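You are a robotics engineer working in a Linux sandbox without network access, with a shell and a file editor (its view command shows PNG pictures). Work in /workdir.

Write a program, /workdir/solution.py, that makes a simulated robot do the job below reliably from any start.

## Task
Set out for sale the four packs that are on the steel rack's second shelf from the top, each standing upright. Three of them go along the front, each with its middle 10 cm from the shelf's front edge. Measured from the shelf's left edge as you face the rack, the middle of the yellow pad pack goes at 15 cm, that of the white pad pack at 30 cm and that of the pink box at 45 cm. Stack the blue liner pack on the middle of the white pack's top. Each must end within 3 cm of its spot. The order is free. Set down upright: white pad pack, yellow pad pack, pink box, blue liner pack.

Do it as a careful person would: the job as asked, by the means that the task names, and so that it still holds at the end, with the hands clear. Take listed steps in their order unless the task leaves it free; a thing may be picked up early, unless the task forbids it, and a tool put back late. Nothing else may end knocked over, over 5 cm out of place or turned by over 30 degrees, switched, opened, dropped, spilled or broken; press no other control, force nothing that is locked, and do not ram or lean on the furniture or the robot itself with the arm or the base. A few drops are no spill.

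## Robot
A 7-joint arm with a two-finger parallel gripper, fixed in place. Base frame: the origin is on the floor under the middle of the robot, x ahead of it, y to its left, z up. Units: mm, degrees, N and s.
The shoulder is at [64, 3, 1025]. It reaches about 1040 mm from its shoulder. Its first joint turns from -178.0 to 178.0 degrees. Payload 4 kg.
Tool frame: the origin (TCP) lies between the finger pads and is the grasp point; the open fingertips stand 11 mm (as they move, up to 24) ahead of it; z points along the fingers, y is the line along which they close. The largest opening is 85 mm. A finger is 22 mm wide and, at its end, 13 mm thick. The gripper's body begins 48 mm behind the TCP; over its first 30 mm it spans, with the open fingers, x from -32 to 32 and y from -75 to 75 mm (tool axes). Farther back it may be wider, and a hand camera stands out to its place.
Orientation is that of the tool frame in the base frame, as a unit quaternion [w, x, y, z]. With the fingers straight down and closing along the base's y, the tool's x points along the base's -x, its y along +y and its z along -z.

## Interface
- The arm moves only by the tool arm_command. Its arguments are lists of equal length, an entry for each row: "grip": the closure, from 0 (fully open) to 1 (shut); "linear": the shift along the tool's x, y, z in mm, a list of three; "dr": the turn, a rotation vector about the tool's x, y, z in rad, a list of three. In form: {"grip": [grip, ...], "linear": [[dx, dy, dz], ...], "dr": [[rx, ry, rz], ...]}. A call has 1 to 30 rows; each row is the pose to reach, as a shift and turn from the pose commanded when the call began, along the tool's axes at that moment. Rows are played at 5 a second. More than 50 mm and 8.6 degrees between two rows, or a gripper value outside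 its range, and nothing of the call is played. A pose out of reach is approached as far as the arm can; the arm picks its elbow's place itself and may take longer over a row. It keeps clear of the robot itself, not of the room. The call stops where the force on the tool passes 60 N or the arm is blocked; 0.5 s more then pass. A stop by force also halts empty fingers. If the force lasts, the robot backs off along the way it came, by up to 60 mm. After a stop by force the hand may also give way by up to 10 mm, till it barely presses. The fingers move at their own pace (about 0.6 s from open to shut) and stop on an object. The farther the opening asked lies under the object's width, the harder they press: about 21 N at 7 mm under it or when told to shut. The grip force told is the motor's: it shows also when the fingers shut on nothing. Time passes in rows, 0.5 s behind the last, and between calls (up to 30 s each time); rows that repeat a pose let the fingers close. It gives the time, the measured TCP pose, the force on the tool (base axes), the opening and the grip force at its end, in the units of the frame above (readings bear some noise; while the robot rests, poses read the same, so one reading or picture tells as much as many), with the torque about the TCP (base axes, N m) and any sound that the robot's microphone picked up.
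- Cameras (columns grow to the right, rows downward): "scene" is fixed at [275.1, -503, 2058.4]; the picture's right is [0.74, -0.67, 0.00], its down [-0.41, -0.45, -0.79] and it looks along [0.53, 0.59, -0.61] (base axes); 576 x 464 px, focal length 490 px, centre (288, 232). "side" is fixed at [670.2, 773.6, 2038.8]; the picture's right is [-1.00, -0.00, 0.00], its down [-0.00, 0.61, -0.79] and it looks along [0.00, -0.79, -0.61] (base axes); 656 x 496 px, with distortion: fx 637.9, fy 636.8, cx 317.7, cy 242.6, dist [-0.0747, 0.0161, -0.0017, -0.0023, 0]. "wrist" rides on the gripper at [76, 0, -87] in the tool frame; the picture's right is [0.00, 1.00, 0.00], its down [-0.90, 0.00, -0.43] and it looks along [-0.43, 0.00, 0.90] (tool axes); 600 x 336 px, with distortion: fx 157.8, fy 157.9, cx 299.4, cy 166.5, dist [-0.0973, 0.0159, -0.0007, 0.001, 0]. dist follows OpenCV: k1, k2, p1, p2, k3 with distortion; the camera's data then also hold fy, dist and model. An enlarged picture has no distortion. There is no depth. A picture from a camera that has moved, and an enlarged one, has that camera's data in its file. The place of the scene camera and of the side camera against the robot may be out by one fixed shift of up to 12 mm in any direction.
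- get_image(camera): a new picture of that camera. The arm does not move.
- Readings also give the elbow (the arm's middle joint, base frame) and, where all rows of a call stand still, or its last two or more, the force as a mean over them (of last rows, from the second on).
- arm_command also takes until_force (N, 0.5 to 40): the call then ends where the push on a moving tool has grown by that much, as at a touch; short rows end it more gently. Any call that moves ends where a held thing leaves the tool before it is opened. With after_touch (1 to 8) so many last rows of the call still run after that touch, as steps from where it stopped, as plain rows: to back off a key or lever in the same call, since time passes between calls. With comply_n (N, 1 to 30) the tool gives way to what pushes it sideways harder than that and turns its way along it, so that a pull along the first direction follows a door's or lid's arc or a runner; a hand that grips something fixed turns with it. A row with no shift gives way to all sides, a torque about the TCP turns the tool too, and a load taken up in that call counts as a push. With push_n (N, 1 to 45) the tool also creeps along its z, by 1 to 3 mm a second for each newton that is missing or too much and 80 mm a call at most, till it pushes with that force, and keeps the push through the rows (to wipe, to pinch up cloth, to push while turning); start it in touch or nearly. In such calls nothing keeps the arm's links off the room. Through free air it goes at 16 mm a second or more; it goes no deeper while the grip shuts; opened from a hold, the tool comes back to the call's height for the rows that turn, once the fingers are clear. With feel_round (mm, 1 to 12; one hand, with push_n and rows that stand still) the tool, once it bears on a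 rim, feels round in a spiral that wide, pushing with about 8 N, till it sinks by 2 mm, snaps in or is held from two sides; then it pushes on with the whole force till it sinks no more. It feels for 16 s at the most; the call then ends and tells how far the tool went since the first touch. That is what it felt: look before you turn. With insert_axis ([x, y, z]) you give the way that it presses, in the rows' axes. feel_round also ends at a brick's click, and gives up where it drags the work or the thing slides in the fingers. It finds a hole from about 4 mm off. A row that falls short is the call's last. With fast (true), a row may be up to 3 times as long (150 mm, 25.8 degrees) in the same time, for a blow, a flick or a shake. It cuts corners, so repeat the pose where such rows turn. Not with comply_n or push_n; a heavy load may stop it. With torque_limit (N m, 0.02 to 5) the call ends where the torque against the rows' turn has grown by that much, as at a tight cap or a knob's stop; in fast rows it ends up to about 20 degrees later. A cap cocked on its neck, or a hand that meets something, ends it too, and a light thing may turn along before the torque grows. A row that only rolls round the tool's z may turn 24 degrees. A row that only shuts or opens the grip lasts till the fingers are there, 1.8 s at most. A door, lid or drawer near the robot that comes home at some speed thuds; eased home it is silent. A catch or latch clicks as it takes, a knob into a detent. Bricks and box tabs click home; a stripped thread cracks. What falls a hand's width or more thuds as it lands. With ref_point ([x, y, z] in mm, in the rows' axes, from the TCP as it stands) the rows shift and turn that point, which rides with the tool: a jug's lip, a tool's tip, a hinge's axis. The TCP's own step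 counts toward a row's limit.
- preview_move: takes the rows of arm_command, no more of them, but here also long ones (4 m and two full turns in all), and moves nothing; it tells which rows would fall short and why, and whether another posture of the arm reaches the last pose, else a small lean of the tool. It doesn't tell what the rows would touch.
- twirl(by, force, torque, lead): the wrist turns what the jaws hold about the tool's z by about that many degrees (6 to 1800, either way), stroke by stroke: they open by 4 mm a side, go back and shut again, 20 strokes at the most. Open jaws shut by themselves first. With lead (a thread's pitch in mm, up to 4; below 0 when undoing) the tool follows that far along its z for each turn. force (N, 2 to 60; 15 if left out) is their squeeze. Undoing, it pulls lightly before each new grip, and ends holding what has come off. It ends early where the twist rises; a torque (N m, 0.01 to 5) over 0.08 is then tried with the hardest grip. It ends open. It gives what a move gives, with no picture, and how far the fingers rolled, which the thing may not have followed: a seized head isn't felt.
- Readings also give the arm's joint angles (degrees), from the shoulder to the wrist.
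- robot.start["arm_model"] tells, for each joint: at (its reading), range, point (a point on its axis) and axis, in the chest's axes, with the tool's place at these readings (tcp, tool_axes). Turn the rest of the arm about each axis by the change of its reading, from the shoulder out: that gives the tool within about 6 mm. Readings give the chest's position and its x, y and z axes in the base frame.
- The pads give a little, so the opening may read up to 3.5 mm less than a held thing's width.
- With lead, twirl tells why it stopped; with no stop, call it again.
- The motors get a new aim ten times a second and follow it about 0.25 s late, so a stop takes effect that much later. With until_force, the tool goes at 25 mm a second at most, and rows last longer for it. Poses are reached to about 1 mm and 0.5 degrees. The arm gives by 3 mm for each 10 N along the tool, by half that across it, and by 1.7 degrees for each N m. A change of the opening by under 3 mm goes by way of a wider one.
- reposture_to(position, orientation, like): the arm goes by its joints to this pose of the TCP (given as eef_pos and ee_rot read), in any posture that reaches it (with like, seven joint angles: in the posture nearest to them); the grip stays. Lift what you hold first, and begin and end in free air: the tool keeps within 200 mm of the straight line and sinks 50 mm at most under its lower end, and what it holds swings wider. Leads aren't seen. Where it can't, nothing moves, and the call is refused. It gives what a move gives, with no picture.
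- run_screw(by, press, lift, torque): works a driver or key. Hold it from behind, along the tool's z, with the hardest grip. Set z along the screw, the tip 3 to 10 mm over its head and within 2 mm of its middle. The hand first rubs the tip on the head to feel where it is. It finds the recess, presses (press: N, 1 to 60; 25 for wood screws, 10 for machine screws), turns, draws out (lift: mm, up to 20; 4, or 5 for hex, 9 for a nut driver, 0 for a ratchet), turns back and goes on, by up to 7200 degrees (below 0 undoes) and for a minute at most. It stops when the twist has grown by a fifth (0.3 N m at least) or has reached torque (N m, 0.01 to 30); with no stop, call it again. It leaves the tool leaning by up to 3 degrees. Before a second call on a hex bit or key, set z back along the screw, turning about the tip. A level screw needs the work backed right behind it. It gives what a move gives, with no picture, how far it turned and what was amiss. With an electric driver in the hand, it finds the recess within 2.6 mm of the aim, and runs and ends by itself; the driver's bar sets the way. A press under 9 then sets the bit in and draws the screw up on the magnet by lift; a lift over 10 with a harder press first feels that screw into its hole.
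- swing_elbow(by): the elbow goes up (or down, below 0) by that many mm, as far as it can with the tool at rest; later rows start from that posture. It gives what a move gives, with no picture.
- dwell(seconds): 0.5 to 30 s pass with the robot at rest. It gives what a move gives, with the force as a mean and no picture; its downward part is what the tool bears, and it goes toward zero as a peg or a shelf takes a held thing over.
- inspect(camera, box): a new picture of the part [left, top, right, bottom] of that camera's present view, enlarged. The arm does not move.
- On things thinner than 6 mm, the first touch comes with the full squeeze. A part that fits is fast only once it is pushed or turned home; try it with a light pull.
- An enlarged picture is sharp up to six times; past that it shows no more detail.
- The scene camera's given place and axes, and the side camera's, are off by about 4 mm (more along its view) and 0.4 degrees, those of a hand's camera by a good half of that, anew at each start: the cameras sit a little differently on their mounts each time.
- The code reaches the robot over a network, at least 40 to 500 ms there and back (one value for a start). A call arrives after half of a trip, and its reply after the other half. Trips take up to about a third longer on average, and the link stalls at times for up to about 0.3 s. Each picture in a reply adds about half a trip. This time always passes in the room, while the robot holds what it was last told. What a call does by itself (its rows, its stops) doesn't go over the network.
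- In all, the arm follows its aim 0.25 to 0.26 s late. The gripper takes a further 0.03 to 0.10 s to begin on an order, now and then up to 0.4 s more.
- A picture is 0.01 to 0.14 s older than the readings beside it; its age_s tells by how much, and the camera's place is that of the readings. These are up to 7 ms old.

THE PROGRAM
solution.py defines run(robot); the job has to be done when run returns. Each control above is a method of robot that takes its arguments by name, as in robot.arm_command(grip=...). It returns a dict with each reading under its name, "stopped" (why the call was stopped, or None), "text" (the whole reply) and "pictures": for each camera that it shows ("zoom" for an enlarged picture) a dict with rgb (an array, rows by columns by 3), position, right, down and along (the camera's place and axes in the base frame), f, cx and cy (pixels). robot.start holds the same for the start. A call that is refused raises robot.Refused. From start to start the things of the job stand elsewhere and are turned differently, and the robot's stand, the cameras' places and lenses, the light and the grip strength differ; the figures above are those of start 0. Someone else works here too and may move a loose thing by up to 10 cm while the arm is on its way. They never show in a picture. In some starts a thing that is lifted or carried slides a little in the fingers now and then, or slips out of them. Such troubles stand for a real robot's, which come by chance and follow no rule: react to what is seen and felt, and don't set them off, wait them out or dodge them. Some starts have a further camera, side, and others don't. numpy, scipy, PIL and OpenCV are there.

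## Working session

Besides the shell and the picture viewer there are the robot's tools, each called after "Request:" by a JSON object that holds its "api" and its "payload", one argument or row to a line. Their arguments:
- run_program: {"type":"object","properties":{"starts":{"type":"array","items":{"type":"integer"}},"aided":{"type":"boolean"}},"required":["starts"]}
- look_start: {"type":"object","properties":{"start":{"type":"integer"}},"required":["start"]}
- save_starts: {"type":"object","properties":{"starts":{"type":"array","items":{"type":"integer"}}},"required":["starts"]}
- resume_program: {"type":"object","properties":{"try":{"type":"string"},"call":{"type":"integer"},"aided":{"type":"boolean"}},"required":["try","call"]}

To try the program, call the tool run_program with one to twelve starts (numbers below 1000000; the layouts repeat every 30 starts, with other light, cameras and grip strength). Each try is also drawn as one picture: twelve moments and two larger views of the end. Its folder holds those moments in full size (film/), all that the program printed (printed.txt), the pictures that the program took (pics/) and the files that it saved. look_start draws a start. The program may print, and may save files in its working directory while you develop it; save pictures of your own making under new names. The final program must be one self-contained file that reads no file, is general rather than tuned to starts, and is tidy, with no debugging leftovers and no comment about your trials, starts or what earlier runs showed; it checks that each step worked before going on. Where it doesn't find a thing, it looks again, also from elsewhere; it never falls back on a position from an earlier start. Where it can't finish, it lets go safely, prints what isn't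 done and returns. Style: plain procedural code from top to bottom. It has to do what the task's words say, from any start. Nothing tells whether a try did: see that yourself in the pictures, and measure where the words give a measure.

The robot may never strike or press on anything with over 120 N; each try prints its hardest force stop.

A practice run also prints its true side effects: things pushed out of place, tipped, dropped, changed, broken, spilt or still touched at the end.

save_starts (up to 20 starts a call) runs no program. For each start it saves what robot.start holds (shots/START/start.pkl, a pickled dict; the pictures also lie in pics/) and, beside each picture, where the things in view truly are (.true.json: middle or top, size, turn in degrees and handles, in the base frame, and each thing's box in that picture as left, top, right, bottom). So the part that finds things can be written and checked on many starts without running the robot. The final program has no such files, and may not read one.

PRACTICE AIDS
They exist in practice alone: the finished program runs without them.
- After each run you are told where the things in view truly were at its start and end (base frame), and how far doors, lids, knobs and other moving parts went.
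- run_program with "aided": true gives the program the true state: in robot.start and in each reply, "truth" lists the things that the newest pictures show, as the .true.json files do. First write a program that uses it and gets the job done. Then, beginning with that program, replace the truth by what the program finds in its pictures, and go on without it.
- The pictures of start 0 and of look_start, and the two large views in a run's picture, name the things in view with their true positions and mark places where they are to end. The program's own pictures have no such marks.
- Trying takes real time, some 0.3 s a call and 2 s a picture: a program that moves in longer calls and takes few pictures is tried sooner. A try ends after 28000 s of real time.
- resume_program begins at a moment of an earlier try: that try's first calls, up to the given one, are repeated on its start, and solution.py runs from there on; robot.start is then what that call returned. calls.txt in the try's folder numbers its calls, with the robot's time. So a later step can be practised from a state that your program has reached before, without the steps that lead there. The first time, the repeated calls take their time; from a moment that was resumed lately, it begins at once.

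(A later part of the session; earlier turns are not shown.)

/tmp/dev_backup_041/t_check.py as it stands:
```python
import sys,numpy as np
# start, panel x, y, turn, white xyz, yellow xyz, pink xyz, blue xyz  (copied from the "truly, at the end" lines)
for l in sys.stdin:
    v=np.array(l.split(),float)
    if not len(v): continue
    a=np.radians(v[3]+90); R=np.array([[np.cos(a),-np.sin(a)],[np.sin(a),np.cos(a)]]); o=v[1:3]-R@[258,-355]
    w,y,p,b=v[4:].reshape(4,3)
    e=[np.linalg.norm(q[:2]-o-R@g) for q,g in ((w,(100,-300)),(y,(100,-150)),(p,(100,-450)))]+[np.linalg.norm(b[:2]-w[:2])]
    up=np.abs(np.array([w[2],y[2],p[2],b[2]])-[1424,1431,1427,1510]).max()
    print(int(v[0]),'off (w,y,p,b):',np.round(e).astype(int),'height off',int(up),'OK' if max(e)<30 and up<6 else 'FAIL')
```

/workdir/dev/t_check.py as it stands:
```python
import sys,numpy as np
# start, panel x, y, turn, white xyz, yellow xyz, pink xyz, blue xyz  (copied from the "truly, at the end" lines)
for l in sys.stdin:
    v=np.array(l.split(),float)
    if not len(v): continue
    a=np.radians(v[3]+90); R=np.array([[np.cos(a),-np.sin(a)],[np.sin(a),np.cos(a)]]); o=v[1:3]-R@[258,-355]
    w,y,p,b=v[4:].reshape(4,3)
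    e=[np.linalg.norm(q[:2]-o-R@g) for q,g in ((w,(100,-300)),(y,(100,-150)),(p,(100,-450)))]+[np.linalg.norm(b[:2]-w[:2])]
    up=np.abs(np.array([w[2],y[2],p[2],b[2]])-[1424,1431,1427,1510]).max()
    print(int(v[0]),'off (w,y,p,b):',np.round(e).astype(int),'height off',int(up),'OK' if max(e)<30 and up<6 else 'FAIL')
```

Request:
{"api": "run_program", "payload": {
  "starts": [30005,61206,92407,123608,154809,186010,217211,248413,279614,310815,342016,373217]
}}

```text
start 30005: the program ran to its end; ended at 377 s after 118 calls; force stops 0; side effects: none; picture: runs/053_start30005/film.png
truly, at the start (base frame, mm): white pad pack middle [559.0, 140.0, 1424.0], turned 0.0 degrees; third shelf's left panel top [658.0, -5.0, 1377.0], turned -90.0 degrees; yellow pad pack middle [498.0, -91.0, 1431.0], turned 0.0 degrees; pink tampon box middle [513.0, -295.0, 1427.0], turned 166.0 degrees; blue liner pack middle [634.0, -186.0, 1418.0], turned 64.0 degrees; black night pad pack middle [645.0, 79.0, 933.0], turned -74.0 degrees; bagged cloth pack middle [662.0, 92.0, 912.0], turned -61.0 degrees; black night pad pack middle [664.0, -12.0, 938.0], turned -81.0 degrees; blue tissue multipack middle [654.0, 88.0, 861.0], turned -88.0 degrees; upper tea carton flap middle [521.0, -183.0, 929.0], turned to 41.9 degrees (shut 0.0, open 140.0); barley tea drink box middle [591.0, -129.0, 882.0], turned -90.0 degrees; black night pad pack middle [695.0, -55.0, 941.0], turned -95.0 degrees
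truly, at the end (base frame, mm): white pad pack middle [503.0, 48.0, 1423.0]; third shelf's left panel top [658.0, -5.0, 1377.0], turned -90.0 degrees; yellow pad pack middle [505.0, 196.0, 1430.0]; pink tampon box middle [501.0, -102.0, 1427.0]; blue liner pack middle [503.0, 45.0, 1508.0]
truly, parts that move: upper tea carton flap turns from 0 (shut) to 140 (open) degrees: 41.9 at the start, 41.9 to 41.9 on the way, 41.9 at the end
All four packs are set out.

start 61206: the program ran to its end; ended at 355 s after 127 calls; force stops 0; side effects: none; picture: runs/053_start61206/film.png
truly, at the start (base frame, mm): white pad pack middle [733.0, 244.0, 1424.0], turned 0.0 degrees; third shelf's left panel top [858.0, 45.0, 1377.0], turned -90.0 degrees; yellow pad pack middle [708.0, -36.0, 1431.0], turned 0.0 degrees; pink tampon box middle [684.0, -178.0, 1427.0], turned -28.0 degrees; blue liner pack middle [840.0, -109.0, 1418.0], turned -101.0 degrees; upper tea carton flap middle [721.0, -133.0, 929.0], turned to 41.9 degrees (shut 0.0, open 140.0)
truly, at the end (base frame, mm): white pad pack middle [705.0, 103.0, 1423.0]; third shelf's left panel top [858.0, 45.0, 1377.0], turned -90.0 degrees; yellow pad pack middle [706.0, 252.0, 1430.0]; pink tampon box middle [703.0, -52.0, 1427.0]; blue liner pack middle [703.0, 99.0, 1508.0]
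truly, parts that move: upper tea carton flap turns from 0 (shut) to 140 (open) degrees: 41.9 at the start, 41.9 to 41.9 on the way, 41.9 at the end
All four packs are set out.

start 92407: the program ran to its end; ended at 320 s after 118 calls; force stops 0; side effects: none; picture: runs/053_start92407/film.png
truly, at the start (base frame, mm): white pad pack middle [511.0, 167.0, 1424.0], turned 0.0 degrees; third shelf's left panel top [658.0, -55.0, 1377.0], turned -90.0 degrees; yellow pad pack middle [485.0, -151.0, 1431.0], turned 0.0 degrees; pink tampon box middle [485.0, -316.0, 1427.0], turned 84.0 degrees; blue liner pack middle [654.0, -241.0, 1418.0], turned -161.0 degrees; black night pad pack middle [645.0, 29.0, 933.0], turned -74.0 degrees; bagged cloth pack middle [662.0, 42.0, 912.0], turned -61.0 degrees; black night pad pack middle [664.0, -62.0, 938.0], turned -81.0 degrees; blue tissue multipack middle [654.0, 38.0, 861.0], turned -88.0 degrees; upper tea carton flap middle [521.0, -233.0, 929.0], turned to 41.9 degrees (shut 0.0, open 140.0)
truly, at the end (base frame, mm): white pad pack middle [502.0, -3.0, 1423.0]; third shelf's left panel top [658.0, -55.0, 1377.0], turned -90.0 degrees; yellow pad pack middle [501.0, 150.0, 1430.0]; pink tampon box middle [494.0, -153.0, 1427.0]; blue liner pack middle [503.0, -5.0, 1508.0]
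truly, parts that move: upper tea carton flap turns from 0 (shut) to 140 (open) degrees: 41.9 at the start, 41.9 to 41.9 on the way, 41.9 at the end
All four packs are set out.

start 123608: the program ran to its end; ended at 328 s after 123 calls; force stops 0; side effects: none; picture: runs/053_start123608/film.png
truly, at the start (base frame, mm): white pad pack middle [745.0, -168.0, 1424.0], turned -45.0 degrees; third shelf's left panel top [639.0, -434.0, 1377.0], turned -135.0 degrees; yellow pad pack middle [470.0, -375.0, 1431.0], turned -45.0 degrees; pink tampon box middle [349.0, -554.0, 1427.0], turned -78.0 degrees; blue liner pack middle [498.0, -597.0, 1418.0], turned 166.0 degrees
truly, at the end (base frame, mm): white pad pack middle [569.0, -284.0, 1423.0]; third shelf's left panel top [639.0, -434.0, 1377.0], turned -135.0 degrees; yellow pad pack middle [677.0, -175.0, 1430.0]; pink tampon box middle [461.0, -391.0, 1427.0]; blue liner pack middle [570.0, -282.0, 1509.0]
All four packs are set out.

start 154809: the program ran to its end; ended at 291 s after 111 calls; force stops 0; side effects: none; picture: runs/053_start154809/film.png
truly, at the start (base frame, mm): white pad pack middle [571.0, -248.0, 1424.0], turned -45.0 degrees; third shelf's left panel top [497.0, -505.0, 1377.0], turned -135.0 degrees; yellow pad pack middle [309.0, -432.0, 1431.0], turned -45.0 degrees; pink tampon box middle [249.0, -532.0, 1427.0], turned -59.0 degrees; blue liner pack middle [367.0, -627.0, 1418.0], turned 132.0 degrees
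truly, at the end (base frame, mm): white pad pack middle [424.0, -357.0, 1423.0]; third shelf's left panel top [497.0, -505.0, 1377.0], turned -135.0 degrees; yellow pad pack middle [534.0, -247.0, 1430.0]; pink tampon box middle [318.0, -464.0, 1427.0]; blue liner pack middle [425.0, -360.0, 1508.0]
All four packs are set out.

start 186010: the program ran to its end; ended at 288 s after 102 calls; force stops 0; side effects: none; picture: runs/053_start186010/film.png
truly, at the start (base frame, mm): white pad pack middle [507.0, 9.0, 1424.0], turned 0.0 degrees; third shelf's left panel top [658.0, -155.0, 1377.0], turned -90.0 degrees; yellow pad pack middle [509.0, -230.0, 1431.0], turned 0.0 degrees; pink tampon box middle [523.0, -438.0, 1427.0], turned 127.0 degrees; blue liner pack middle [660.0, -345.0, 1418.0], turned -18.0 degrees; black night pad pack middle [645.0, -71.0, 933.0], turned -74.0 degrees; upper tea carton flap middle [521.0, -333.0, 929.0], turned to 41.9 degrees (shut 0.0, open 140.0); black night pad pack middle [664.0, -162.0, 938.0], turned -81.0 degrees; bagged cloth pack middle [662.0, -58.0, 912.0], turned -61.0 degrees; black night pad pack middle [695.0, -205.0, 941.0], turned -95.0 degrees; blue tissue multipack middle [654.0, -62.0, 861.0], turned -88.0 degrees; lower tea carton flap middle [521.0, -333.0, 821.0], turned to 86.0 degrees (shut 0.0, open 86.0)
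truly, at the end (base frame, mm): white pad pack middle [501.0, -98.0, 1424.0]; third shelf's left panel top [658.0, -155.0, 1377.0], turned -90.0 degrees; yellow pad pack middle [502.0, 51.0, 1430.0]; pink tampon box middle [502.0, -251.0, 1427.0]; blue liner pack middle [503.0, -102.0, 1510.0]
truly, parts that move: upper tea carton flap turns from 0 (shut) to 140 (open) degrees: 41.9 at the start, 41.9 to 41.9 on the way, 41.9 at the end; lower tea carton flap turns from 0 (shut) to 86 (open) degrees: 86 at the start, 86 to 86 on the way, 86 at the end
All four packs are set out.

start 217211: the program ran to its end; ended at 317 s after 112 calls; force stops 0; side effects: none; picture: runs/053_start217211/film.png
truly, at the start (base frame, mm): white pad pack middle [747.0, 319.0, 1424.0], turned 0.0 degrees; third shelf's left panel top [858.0, 45.0, 1377.0], turned -90.0 degrees; yellow pad pack middle [689.0, -65.0, 1431.0], turned 0.0 degrees; pink tampon box middle [721.0, -176.0, 1427.0], turned -42.0 degrees; blue liner pack middle [871.0, -111.0, 1418.0], turned 175.0 degrees; upper tea carton flap middle [721.0, -133.0, 929.0], turned to 41.9 degrees (shut 0.0, open 140.0)
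truly, at the end (base frame, mm): white pad pack middle [703.0, 99.0, 1423.0]; third shelf's left panel top [858.0, 45.0, 1377.0], turned -90.0 degrees; yellow pad pack middle [703.0, 251.0, 1430.0]; pink tampon box middle [702.0, -50.0, 1427.0]; blue liner pack middle [704.0, 100.0, 1507.0]
truly, parts that move: upper tea carton flap turns from 0 (shut) to 140 (open) degrees: 41.9 at the start, 41.9 to 41.9 on the way, 41.9 at the end
All four packs are set out.

start 248413: the program ran to its end; ended at 390 s after 122 calls; force stops 0; side effects: none; picture: runs/053_start248413/film.png
truly, at the start (base frame, mm): white pad pack middle [653.0, 337.0, 1424.0], turned 0.0 degrees; third shelf's left panel top [758.0, 145.0, 1377.0], turned -90.0 degrees; yellow pad pack middle [634.0, 72.0, 1431.0], turned 0.0 degrees; pink tampon box middle [614.0, -127.0, 1427.0], turned -80.0 degrees; blue liner pack middle [738.0, -73.0, 1418.0], turned -171.0 degrees; black night pad pack middle [745.0, 229.0, 933.0], turned -74.0 degrees; bagged cloth pack middle [762.0, 242.0, 912.0], turned -61.0 degrees; upper tea carton flap middle [621.0, -33.0, 929.0], turned to 41.9 degrees (shut 0.0, open 140.0); black night pad pack middle [764.0, 138.0, 938.0], turned -81.0 degrees
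truly, at the end (base frame, mm): white pad pack middle [605.0, 200.0, 1424.0]; third shelf's left panel top [758.0, 145.0, 1377.0], turned -90.0 degrees; yellow pad pack middle [604.0, 351.0, 1430.0]; pink tampon box middle [604.0, 49.0, 1427.0]; blue liner pack middle [606.0, 202.0, 1510.0]
truly, parts that move: upper tea carton flap turns from 0 (shut) to 140 (open) degrees: 41.9 at the start, 41.9 to 41.9 on the way, 41.9 at the end
All four packs are set out.

start 279614: the program ran to its end; ended at 412 s after 140 calls; force stops 0; side effects: none; picture: runs/053_start279614/film.png
truly, at the start (base frame, mm): white pad pack middle [625.0, 400.0, 1424.0], turned 0.0 degrees; third shelf's left panel top [708.0, 95.0, 1377.0], turned -90.0 degrees; yellow pad pack middle [568.0, 10.0, 1431.0], turned 0.0 degrees; pink tampon box middle [548.0, -155.0, 1427.0], turned 105.0 degrees; blue liner pack middle [727.0, -57.0, 1418.0], turned -1.0 degrees; black night pad pack middle [695.0, 179.0, 933.0], turned -74.0 degrees; bagged cloth pack middle [712.0, 192.0, 912.0], turned -61.0 degrees; blue tissue multipack middle [704.0, 188.0, 861.0], turned -88.0 degrees; black night pad pack middle [714.0, 88.0, 938.0], turned -81.0 degrees
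truly, at the end (base frame, mm): white pad pack middle [555.0, 144.0, 1423.0]; third shelf's left panel top [708.0, 95.0, 1377.0], turned -90.0 degrees; yellow pad pack middle [553.0, 303.0, 1430.0]; pink tampon box middle [553.0, -5.0, 1427.0]; blue liner pack middle [552.0, 152.0, 1508.0]
All four packs are set out.

start 310815: the program ran to its end; ended at 266 s after 97 calls; force stops 0; side effects: none; picture: runs/053_start310815/film.png
truly, at the start (base frame, mm): white pad pack middle [609.0, 222.0, 1424.0], turned 0.0 degrees; third shelf's left panel top [708.0, 95.0, 1377.0], turned -90.0 degrees; yellow pad pack middle [567.0, -2.0, 1431.0], turned 0.0 degrees; pink tampon box middle [581.0, -153.0, 1427.0], turned 138.0 degrees; blue liner pack middle [728.0, -95.0, 1418.0], turned 143.0 degrees; upper tea carton flap middle [571.0, -83.0, 929.0], turned to 41.9 degrees (shut 0.0, open 140.0); barley tea drink box middle [641.0, -29.0, 882.0], turned -90.0 degrees; lower tea carton flap middle [571.0, -83.0, 821.0], turned to 86.0 degrees (shut 0.0, open 86.0); black night pad pack middle [714.0, 88.0, 938.0], turned -81.0 degrees; black night pad pack middle [695.0, 179.0, 933.0], turned -74.0 degrees; black night pad pack middle [745.0, 45.0, 941.0], turned -95.0 degrees; navy night pad pack middle [615.0, -227.0, 900.0], turned -92.0 degrees; bagged cloth pack middle [712.0, 192.0, 912.0], turned -61.0 degrees; white cotton pad box middle [615.0, -213.0, 852.0], turned -92.0 degrees
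truly, at the end (base frame, mm): white pad pack middle [554.0, 146.0, 1423.0]; third shelf's left panel top [708.0, 95.0, 1377.0], turned -90.0 degrees; yellow pad pack middle [552.0, 301.0, 1430.0]; pink tampon box middle [546.0, -4.0, 1427.0]; blue liner pack middle [555.0, 149.0, 1508.0]
truly, parts that move: upper tea carton flap turns from 0 (shut) to 140 (open) degrees: 41.9 at the start, 41.9 to 41.9 on the way, 41.9 at the end; lower tea carton flap turns from 0 (shut) to 86 (open) degrees: 86 at the start, 86 to 86 on the way, 86 at the end
All four packs are set out.

start 342016: the program ran to its end; ended at 376 s after 126 calls; force stops 0; side effects: none; picture: runs/053_start342016/film.png
truly, at the start (base frame, mm): white pad pack middle [658.0, 59.0, 1424.0], turned 0.0 degrees; third shelf's left panel top [758.0, -155.0, 1377.0], turned -90.0 degrees; yellow pad pack middle [585.0, -240.0, 1431.0], turned 0.0 degrees; pink tampon box middle [646.0, -440.0, 1427.0], turned 33.0 degrees; blue liner pack middle [758.0, -301.0, 1418.0], turned 151.0 degrees; upper tea carton flap middle [621.0, -333.0, 929.0], turned to 41.9 degrees (shut 0.0, open 140.0); lower tea carton flap middle [621.0, -333.0, 821.0], turned to 86.0 degrees (shut 0.0, open 86.0); navy night pad pack middle [665.0, -477.0, 900.0], turned -92.0 degrees; white cotton pad box middle [665.0, -463.0, 852.0], turned -92.0 degrees; light blue label wet wipe pack middle [574.0, -606.0, 876.0], turned -6.0 degrees; black night pad pack middle [764.0, -162.0, 938.0], turned -81.0 degrees
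truly, at the end (base frame, mm): white pad pack middle [605.0, -102.0, 1423.0]; third shelf's left panel top [758.0, -155.0, 1377.0], turned -90.0 degrees; yellow pad pack middle [599.0, 48.0, 1430.0]; pink tampon box middle [604.0, -253.0, 1427.0]; blue liner pack middle [606.0, -103.0, 1508.0]
truly, parts that move: upper tea carton flap turns from 0 (shut) to 140 (open) degrees: 41.9 at the start, 41.9 to 41.9 on the way, 41.9 at the end; lower tea carton flap turns from 0 (shut) to 86 (open) degrees: 86 at the start, 86 to 86 on the way, 86 at the end
All four packs are set out.

start 373217: the program ran to its end; ended at 330 s after 110 calls; force stops 0; side effects: none; picture: runs/053_start373217/film.png
truly, at the start (base frame, mm): white pad pack middle [760.0, 56.0, 1424.0], turned 0.0 degrees; third shelf's left panel top [858.0, -155.0, 1377.0], turned -90.0 degrees; yellow pad pack middle [682.0, -261.0, 1431.0], turned 0.0 degrees; pink tampon box middle [712.0, -394.0, 1427.0], turned -57.0 degrees; blue liner pack middle [838.0, -315.0, 1418.0], turned -39.0 degrees; upper tea carton flap middle [721.0, -333.0, 929.0], turned to 41.9 degrees (shut 0.0, open 140.0); black night pad pack middle [845.0, -71.0, 933.0], turned -74.0 degrees; black night pad pack middle [864.0, -162.0, 938.0], turned -81.0 degrees; bagged cloth pack middle [862.0, -58.0, 912.0], turned -61.0 degrees; barley tea drink box middle [791.0, -279.0, 882.0], turned -90.0 degrees
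truly, at the end (base frame, mm): white pad pack middle [704.0, -96.0, 1423.0]; third shelf's left panel top [858.0, -155.0, 1377.0], turned -90.0 degrees; yellow pad pack middle [703.0, 54.0, 1430.0]; pink tampon box middle [706.0, -251.0, 1427.0]; blue liner pack middle [703.0, -102.0, 1509.0]
truly, parts that move: upper tea carton flap turns from 0 (shut) to 140 (open) degrees: 41.9 at the start, 41.9 to 41.9 on the way, 41.9 at the end
All four packs are set out.
```

```bash
cd /workdir/dev; python t_check.py <<'E'
30005 658 -5 -90 503 48 1423 505 196 1430 501 -102 1427 503 45 1508
61206 858 45 -90 705 103 1423 706 252 1430 703 -52 1427 703 99 1508
92407 658 -55 -90 502 -3 1423 501 150 1430 494 -153 1427 503 -5 1508
123608 639 -434 -135 569 -284 1423 677 -175 1430 461 -391 1427 570 -282 1509
154809 497 -505 -135 424 -357 1423 534 -247 1430 318 -464 1427 425 -360 1508
186010 658 -155 -90 501 -98 1424 502 51 1430 502 -251 1427 503 -102 1510
217211 858 45 -90 703 99 1423 703 251 1430 702 -50 1427 704 100 1507
248413 758 145 -90 605 200 1424 604 351 1430 604 49 1427 606 202 1510
279614 708 95 -90 555 144 1423 553 303 1430 553 -5 1427 552 152 1508
310815 708 95 -90 554 146 1423 552 301 1430 546 -4 1427 555 149 1508
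342016 758 -155 -90 605 -102 1423 599 48 1430 604 -253 1427 606 -103 1508
373217 858 -155 -90 704 -96 1423 703 54 1430 706 -251 1427 703 -102 1509
E
python -c "print([n%30 for n in [404418,435619,466820,498021,529222,560423,591620,622822,654023,685212,716402,747606]])"
```

```text
30005 off (w,y,p,b): [4 6 2 3] height off 2 OK
61206 off (w,y,p,b): [6 6 4 4] height off 2 OK
92407 off (w,y,p,b): [4 1 7 2] height off 2 OK
123608 off (w,y,p,b): [3 5 2 2] height off 1 OK
154809 off (w,y,p,b): [3 4 4 3] height off 2 OK
186010 off (w,y,p,b): [2 2 2 4] height off 1 OK
217211 off (w,y,p,b): [3 3 2 1] height off 3 OK
248413 off (w,y,p,b): [5 4 4 2] height off 1 OK
279614 off (w,y,p,b): [8 4 6 9] height off 2 OK
310815 off (w,y,p,b): [6 2 6 3] height off 2 OK
342016 off (w,y,p,b): [5 2 5 1] height off 2 OK
373217 off (w,y,p,b): [6 5 6 6] height off 1 OK
[18, 19, 20, 21, 22, 23, 20, 22, 23, 12, 2, 6]
```

Request:
{"api": "run_program", "payload": {
  "starts": [404418,435619,466820,498021,529222,560423,591620,622822,654023,685212,716402,747606]
}}

```text
start 404418: the program ran to its end; ended at 354 s after 133 calls; force stops 0; side effects: none; picture: runs/054_start404418/film.png
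truly, at the start (base frame, mm): white pad pack middle [562.0, 54.0, 1424.0], turned 0.0 degrees; third shelf's left panel top [658.0, -155.0, 1377.0], turned -90.0 degrees; yellow pad pack middle [495.0, -249.0, 1431.0], turned 0.0 degrees; pink tampon box middle [516.0, -438.0, 1427.0], turned -72.0 degrees; blue liner pack middle [658.0, -315.0, 1418.0], turned 73.0 degrees
truly, at the end (base frame, mm): white pad pack middle [503.0, -101.0, 1423.0]; third shelf's left panel top [658.0, -155.0, 1377.0], turned -90.0 degrees; yellow pad pack middle [503.0, 51.0, 1430.0]; pink tampon box middle [505.0, -257.0, 1427.0]; blue liner pack middle [507.0, -106.0, 1508.0]
All four packs are set out.

start 435619: the program ran to its end; ended at 370 s after 118 calls; force stops 0; side effects: none; picture: runs/054_start435619/film.png
truly, at the start (base frame, mm): white pad pack middle [715.0, 330.0, 1424.0], turned 0.0 degrees; third shelf's left panel top [858.0, 45.0, 1377.0], turned -90.0 degrees; yellow pad pack middle [674.0, -51.0, 1431.0], turned 0.0 degrees; pink tampon box middle [714.0, -212.0, 1427.0], turned -13.0 degrees; blue liner pack middle [823.0, -107.0, 1418.0], turned 170.0 degrees; upper tea carton flap middle [721.0, -133.0, 929.0], turned to 41.9 degrees (shut 0.0, open 140.0)
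truly, at the end (base frame, mm): white pad pack middle [704.0, 105.0, 1423.0]; third shelf's left panel top [858.0, 45.0, 1377.0], turned -90.0 degrees; yellow pad pack middle [703.0, 256.0, 1430.0]; pink tampon box middle [703.0, -47.0, 1427.0]; blue liner pack middle [703.0, 102.0, 1508.0]
truly, parts that move: upper tea carton flap turns from 0 (shut) to 140 (open) degrees: 41.9 at the start, 41.9 to 41.9 on the way, 41.9 at the end
All four packs are set out.

start 466820: the program ran to its end; ended at 294 s after 117 calls; force stops 0; side effects: none; picture: runs/054_start466820/film.png
truly, at the start (base frame, mm): white pad pack middle [739.0, -278.0, 1424.0], turned -45.0 degrees; third shelf's left panel top [639.0, -505.0, 1377.0], turned -135.0 degrees; yellow pad pack middle [471.0, -457.0, 1431.0], turned -45.0 degrees; pink tampon box middle [315.0, -575.0, 1427.0], turned -114.0 degrees; blue liner pack middle [530.0, -629.0, 1418.0], turned -65.0 degrees
truly, at the end (base frame, mm): white pad pack middle [565.0, -357.0, 1424.0]; third shelf's left panel top [639.0, -505.0, 1377.0], turned -135.0 degrees; yellow pad pack middle [670.0, -250.0, 1430.0]; pink tampon box middle [461.0, -463.0, 1427.0]; blue liner pack middle [566.0, -358.0, 1509.0]
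truly, parts that move: upper tea carton flap turns from 0 (shut) to 140 (open) degrees: 41.9 at the start, 41.9 to 41.9 on the way, 41.9 at the end
All four packs are set out.

start 498021: the program ran to its end; ended at 390 s after 145 calls; force stops 0; side effects: none; picture: runs/054_start498021/film.png
truly, at the start (base frame, mm): white pad pack middle [551.0, 329.0, 1424.0], turned 45.0 degrees; third shelf's left panel top [717.0, 285.0, 1377.0], turned -45.0 degrees; yellow pad pack middle [665.0, 121.0, 1431.0], turned 45.0 degrees; pink tampon box middle [766.0, -15.0, 1427.0], turned 113.0 degrees; blue liner pack middle [823.0, 194.0, 1418.0], turned 77.0 degrees; upper tea carton flap middle [746.0, 62.0, 929.0], turned to 41.9 degrees (shut 0.0, open 140.0); lower tea carton flap middle [746.0, 62.0, 821.0], turned to 86.0 degrees (shut 0.0, open 86.0)
truly, at the end (base frame, mm): white pad pack middle [567.0, 213.0, 1423.0]; third shelf's left panel top [717.0, 285.0, 1377.0], turned -45.0 degrees; yellow pad pack middle [463.0, 321.0, 1430.0]; pink tampon box middle [676.0, 107.0, 1427.0]; blue liner pack middle [571.0, 213.0, 1508.0]
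truly, parts that move: upper tea carton flap turns from 0 (shut) to 140 (open) degrees: 41.9 at the start, 41.9 to 41.9 on the way, 41.9 at the end; lower tea carton flap turns from 0 (shut) to 86 (open) degrees: 86 at the start, 86 to 86 on the way, 86 at the end
All four packs are set out.

start 529222: the program ran to its end; ended at 341 s after 133 calls; force stops 0; side effects: none; picture: runs/054_start529222/film.png
truly, at the start (base frame, mm): white pad pack middle [570.0, 97.0, 1424.0], turned 0.0 degrees; third shelf's left panel top [658.0, -155.0, 1377.0], turned -90.0 degrees; yellow pad pack middle [474.0, -247.0, 1431.0], turned 0.0 degrees; pink tampon box middle [519.0, -395.0, 1427.0], turned 157.0 degrees; blue liner pack middle [646.0, -330.0, 1418.0], turned 104.0 degrees
truly, at the end (base frame, mm): white pad pack middle [501.0, -100.0, 1424.0]; third shelf's left panel top [658.0, -155.0, 1377.0], turned -90.0 degrees; yellow pad pack middle [503.0, 48.0, 1430.0]; pink tampon box middle [505.0, -254.0, 1427.0]; blue liner pack middle [507.0, -102.0, 1510.0]
All four packs are set out.

start 560423: the program ran to its end; ended at 602 s after 223 calls; force stops 0; side effects: none; picture: runs/054_start560423/film.png
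truly, at the start (base frame, mm): white pad pack middle [580.0, 76.0, 1424.0], turned 45.0 degrees; third shelf's left panel top [787.0, 73.0, 1377.0], turned -45.0 degrees; yellow pad pack middle [721.0, -122.0, 1431.0], turned 45.0 degrees; pink tampon box middle [849.0, -225.0, 1427.0], turned -134.0 degrees; blue liner pack middle [894.0, -33.0, 1418.0], turned 153.0 degrees; black night pad pack middle [719.0, 123.0, 933.0], turned -29.0 degrees; bagged cloth pack middle [721.0, 144.0, 912.0], turned -16.0 degrees
truly, at the end (base frame, mm): white pad pack middle [639.0, 3.0, 1423.0]; third shelf's left panel top [787.0, 73.0, 1377.0], turned -45.0 degrees; yellow pad pack middle [533.0, 109.0, 1430.0]; pink tampon box middle [747.0, -102.0, 1427.0]; blue liner pack middle [640.0, 2.0, 1510.0]
All four packs are set out.

start 591620: the program ran to its end; ended at 283 s after 111 calls; force stops 0; side effects: none; picture: runs/054_start591620/film.png
truly, at the start (base frame, mm): white pad pack middle [739.0, -278.0, 1424.0], turned -45.0 degrees; third shelf's left panel top [639.0, -505.0, 1377.0], turned -135.0 degrees; yellow pad pack middle [471.0, -457.0, 1431.0], turned -45.0 degrees; pink tampon box middle [315.0, -575.0, 1427.0], turned -114.0 degrees; blue liner pack middle [530.0, -629.0, 1418.0], turned -65.0 degrees
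truly, at the end (base frame, mm): white pad pack middle [575.0, -353.0, 1423.0]; third shelf's left panel top [639.0, -505.0, 1377.0], turned -135.0 degrees; yellow pad pack middle [680.0, -245.0, 1430.0]; pink tampon box middle [463.0, -461.0, 1427.0]; blue liner pack middle [569.0, -355.0, 1507.0]
truly, parts that move: upper tea carton flap turns from 0 (shut) to 140 (open) degrees: 41.9 at the start, 41.9 to 41.9 on the way, 41.9 at the end
All four packs are set out.

start 622822: the program ran to its end; ended at 353 s after 132 calls; force stops 0; side effects: none; picture: runs/054_start622822/film.png
truly, at the start (base frame, mm): white pad pack middle [570.0, 97.0, 1424.0], turned 0.0 degrees; third shelf's left panel top [658.0, -155.0, 1377.0], turned -90.0 degrees; yellow pad pack middle [474.0, -247.0, 1431.0], turned 0.0 degrees; pink tampon box middle [519.0, -395.0, 1427.0], turned 157.0 degrees; blue liner pack middle [646.0, -330.0, 1418.0], turned 104.0 degrees
truly, at the end (base frame, mm): white pad pack middle [500.0, -95.0, 1424.0]; third shelf's left panel top [658.0, -155.0, 1377.0], turned -90.0 degrees; yellow pad pack middle [502.0, 53.0, 1430.0]; pink tampon box middle [502.0, -246.0, 1427.0]; blue liner pack middle [505.0, -96.0, 1510.0]
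All four packs are set out.

start 654023: the program ran to its end; ended at 630 s after 233 calls; force stops 0; side effects: none; picture: runs/054_start654023/film.png
truly, at the start (base frame, mm): white pad pack middle [580.0, 76.0, 1424.0], turned 45.0 degrees; third shelf's left panel top [787.0, 73.0, 1377.0], turned -45.0 degrees; yellow pad pack middle [721.0, -122.0, 1431.0], turned 45.0 degrees; pink tampon box middle [849.0, -225.0, 1427.0], turned -134.0 degrees; blue liner pack middle [894.0, -33.0, 1418.0], turned 153.0 degrees; black night pad pack middle [719.0, 123.0, 933.0], turned -29.0 degrees; bagged cloth pack middle [721.0, 144.0, 912.0], turned -16.0 degrees
truly, at the end (base frame, mm): white pad pack middle [640.0, 2.0, 1423.0]; third shelf's left panel top [787.0, 73.0, 1377.0], turned -45.0 degrees; yellow pad pack middle [529.0, 107.0, 1430.0]; pink tampon box middle [746.0, -103.0, 1427.0]; blue liner pack middle [639.0, 2.0, 1509.0]
All four packs are set out.

start 685212: the program ran to its end; ended at 468 s after 169 calls; force stops 0; side effects: none; picture: runs/054_start685212/film.png
truly, at the start (base frame, mm): white pad pack middle [718.0, 174.0, 1424.0], turned 0.0 degrees; third shelf's left panel top [858.0, 45.0, 1377.0], turned -90.0 degrees; yellow pad pack middle [711.0, -42.0, 1431.0], turned 0.0 degrees; pink tampon box middle [706.0, -165.0, 1427.0], turned -88.0 degrees; blue liner pack middle [853.0, -146.0, 1418.0], turned -68.0 degrees; upper tea carton flap middle [721.0, -133.0, 929.0], turned to 41.9 degrees (shut 0.0, open 140.0)
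truly, at the end (base frame, mm): white pad pack middle [704.0, 100.0, 1424.0]; third shelf's left panel top [858.0, 45.0, 1377.0], turned -90.0 degrees; yellow pad pack middle [703.0, 251.0, 1430.0]; pink tampon box middle [703.0, -50.0, 1427.0]; blue liner pack middle [703.0, 97.0, 1510.0]
truly, parts that move: upper tea carton flap turns from 0 (shut) to 140 (open) degrees: 41.9 at the start, 41.9 to 41.9 on the way, 41.9 at the end
All four packs are set out.

start 716402: the program ran to its end; ended at 370 s after 134 calls; force stops 0; side effects: none; picture: runs/054_start716402/film.png
truly, at the start (base frame, mm): white pad pack middle [517.0, 182.0, 1424.0], turned 45.0 degrees; third shelf's left panel top [717.0, 144.0, 1377.0], turned -45.0 degrees; yellow pad pack middle [648.0, -45.0, 1431.0], turned 45.0 degrees; pink tampon box middle [782.0, -181.0, 1427.0], turned 69.0 degrees; blue liner pack middle [856.0, -16.0, 1418.0], turned -2.0 degrees; black night pad pack middle [648.0, 194.0, 933.0], turned -29.0 degrees; bagged cloth pack middle [651.0, 215.0, 912.0], turned -16.0 degrees; black night pad pack middle [726.0, 143.0, 938.0], turned -36.0 degrees; blue tissue multipack middle [648.0, 207.0, 861.0], turned -43.0 degrees; upper tea carton flap middle [746.0, -80.0, 929.0], turned to 41.9 degrees (shut 0.0, open 140.0)
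truly, at the end (base frame, mm): white pad pack middle [569.0, 70.0, 1423.0]; third shelf's left panel top [717.0, 144.0, 1377.0], turned -45.0 degrees; yellow pad pack middle [462.0, 181.0, 1430.0]; pink tampon box middle [675.0, -32.0, 1427.0]; blue liner pack middle [570.0, 76.0, 1509.0]
truly, parts that move: upper tea carton flap turns from 0 (shut) to 140 (open) degrees: 41.9 at the start, 41.9 to 41.9 on the way, 41.9 at the end
All four packs are set out.

start 747606: the program ran to its end; ended at 355 s after 124 calls; force stops 0; side effects: none; picture: runs/054_start747606/film.png
truly, at the start (base frame, mm): white pad pack middle [733.0, 244.0, 1424.0], turned 0.0 degrees; third shelf's left panel top [858.0, 45.0, 1377.0], turned -90.0 degrees; yellow pad pack middle [708.0, -36.0, 1431.0], turned 0.0 degrees; pink tampon box middle [684.0, -178.0, 1427.0], turned -28.0 degrees; blue liner pack middle [840.0, -109.0, 1418.0], turned -101.0 degrees; upper tea carton flap middle [721.0, -133.0, 929.0], turned to 41.9 degrees (shut 0.0, open 140.0)
truly, at the end (base frame, mm): white pad pack middle [702.0, 102.0, 1424.0]; third shelf's left panel top [858.0, 45.0, 1377.0], turned -90.0 degrees; yellow pad pack middle [705.0, 253.0, 1430.0]; pink tampon box middle [703.0, -50.0, 1427.0]; blue liner pack middle [707.0, 103.0, 1510.0]
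truly, parts that move: upper tea carton flap turns from 0 (shut) to 140 (open) degrees: 41.9 at the start, 41.9 to 41.9 on the way, 41.9 at the end
All four packs are set out.
```

```bash
cd /workdir/dev; python t_check.py <<'E'
404418 658 -155 -90 503 -101 1423 503 51 1430 505 -257 1427 507 -106 1508
435619 858 45 -90 704 105 1423 703 256 1430 703 -47 1427 703 102 1508
466820 639 -505 -135 565 -357 1424 670 -250 1430 461 -463 1427 566 -358 1509
498021 717 285 -45 567 213 1423 463 321 1430 676 107 1427 571 213 1508
529222 658 -155 -90 501 -100 1424 503 48 1430 505 -254 1427 507 -102 1510
560423 787 73 -45 639 3 1423 533 109 1430 747 -102 1427 640 2 1510
591620 639 -505 -135 575 -353 1423 680 -245 1430 463 -461 1427 569 -355 1507
622822 658 -155 -90 500 -95 1424 502 53 1430 502 -246 1427 505 -96 1510
654023 787 73 -45 640 2 1423 529 107 1430 746 -103 1427 639 2 1509
685212 858 45 -90 704 100 1424 703 251 1430 703 -50 1427 703 97 1510
716402 717 144 -45 569 70 1423 462 181 1430 675 -32 1427 570 76 1509
747606 858 45 -90 702 102 1424 705 253 1430 703 -50 1427 707 103 1510
E
cd /workdir; cmp solution.py /tmp/sol_051.py && cmp solution.py runs/054_start747606/solution.py && echo "tested file in place"; grep -nE "open\(|pickle|truth|/workdir|/tmp" solution.py; python -m pyflakes solution.py 2>&1 | head; cat runs/05[234]_*/printed.txt | sort | uniq -c
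```

```text
404418 off (w,y,p,b): [3 3 9 6] height off 2 OK
435619 off (w,y,p,b): [6 7 4 3] height off 2 OK
466820 off (w,y,p,b): [3 3 3 1] height off 1 OK
498021 off (w,y,p,b): [1 4 4 4] height off 2 OK
529222 off (w,y,p,b): [1 4 6 6] height off 1 OK
560423 off (w,y,p,b): [4 4 6 1] height off 1 OK
591620 off (w,y,p,b): [9 8 3 6] height off 3 OK
622822 off (w,y,p,b): [5 4 4 5] height off 1 OK
654023 off (w,y,p,b): [4 2 5 1] height off 1 OK
685212 off (w,y,p,b): [4 3 3 3] height off 1 OK
716402 off (w,y,p,b): [3 4 4 6] height off 1 OK
747606 off (w,y,p,b): [3 6 3 5] height off 1 OK
tested file in place
python3.13: No module named pyflakes
     36 All four packs are set out.
```

View /workdir/runs/054_start747606/film.png

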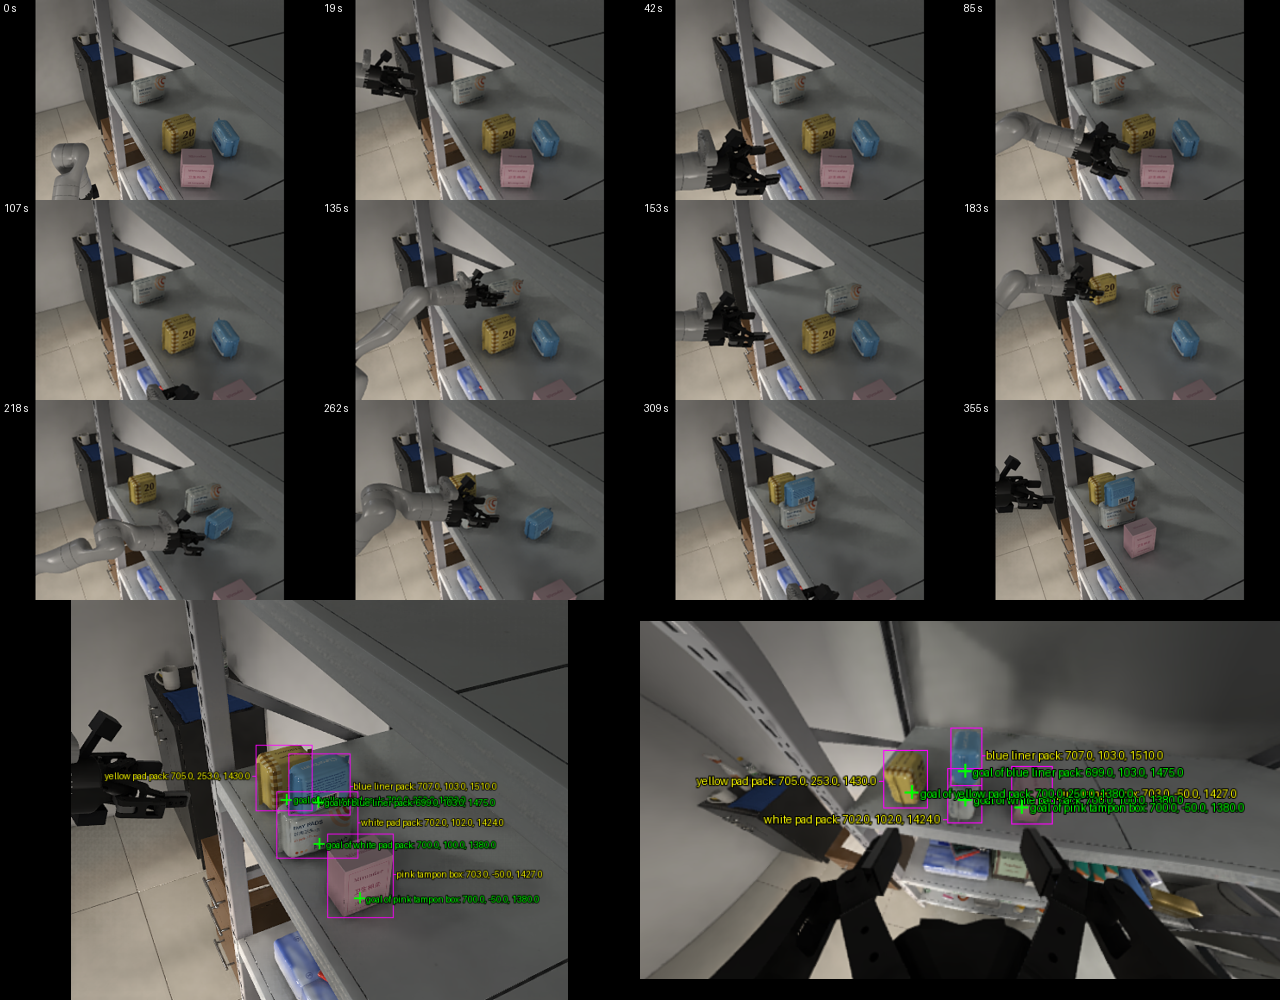

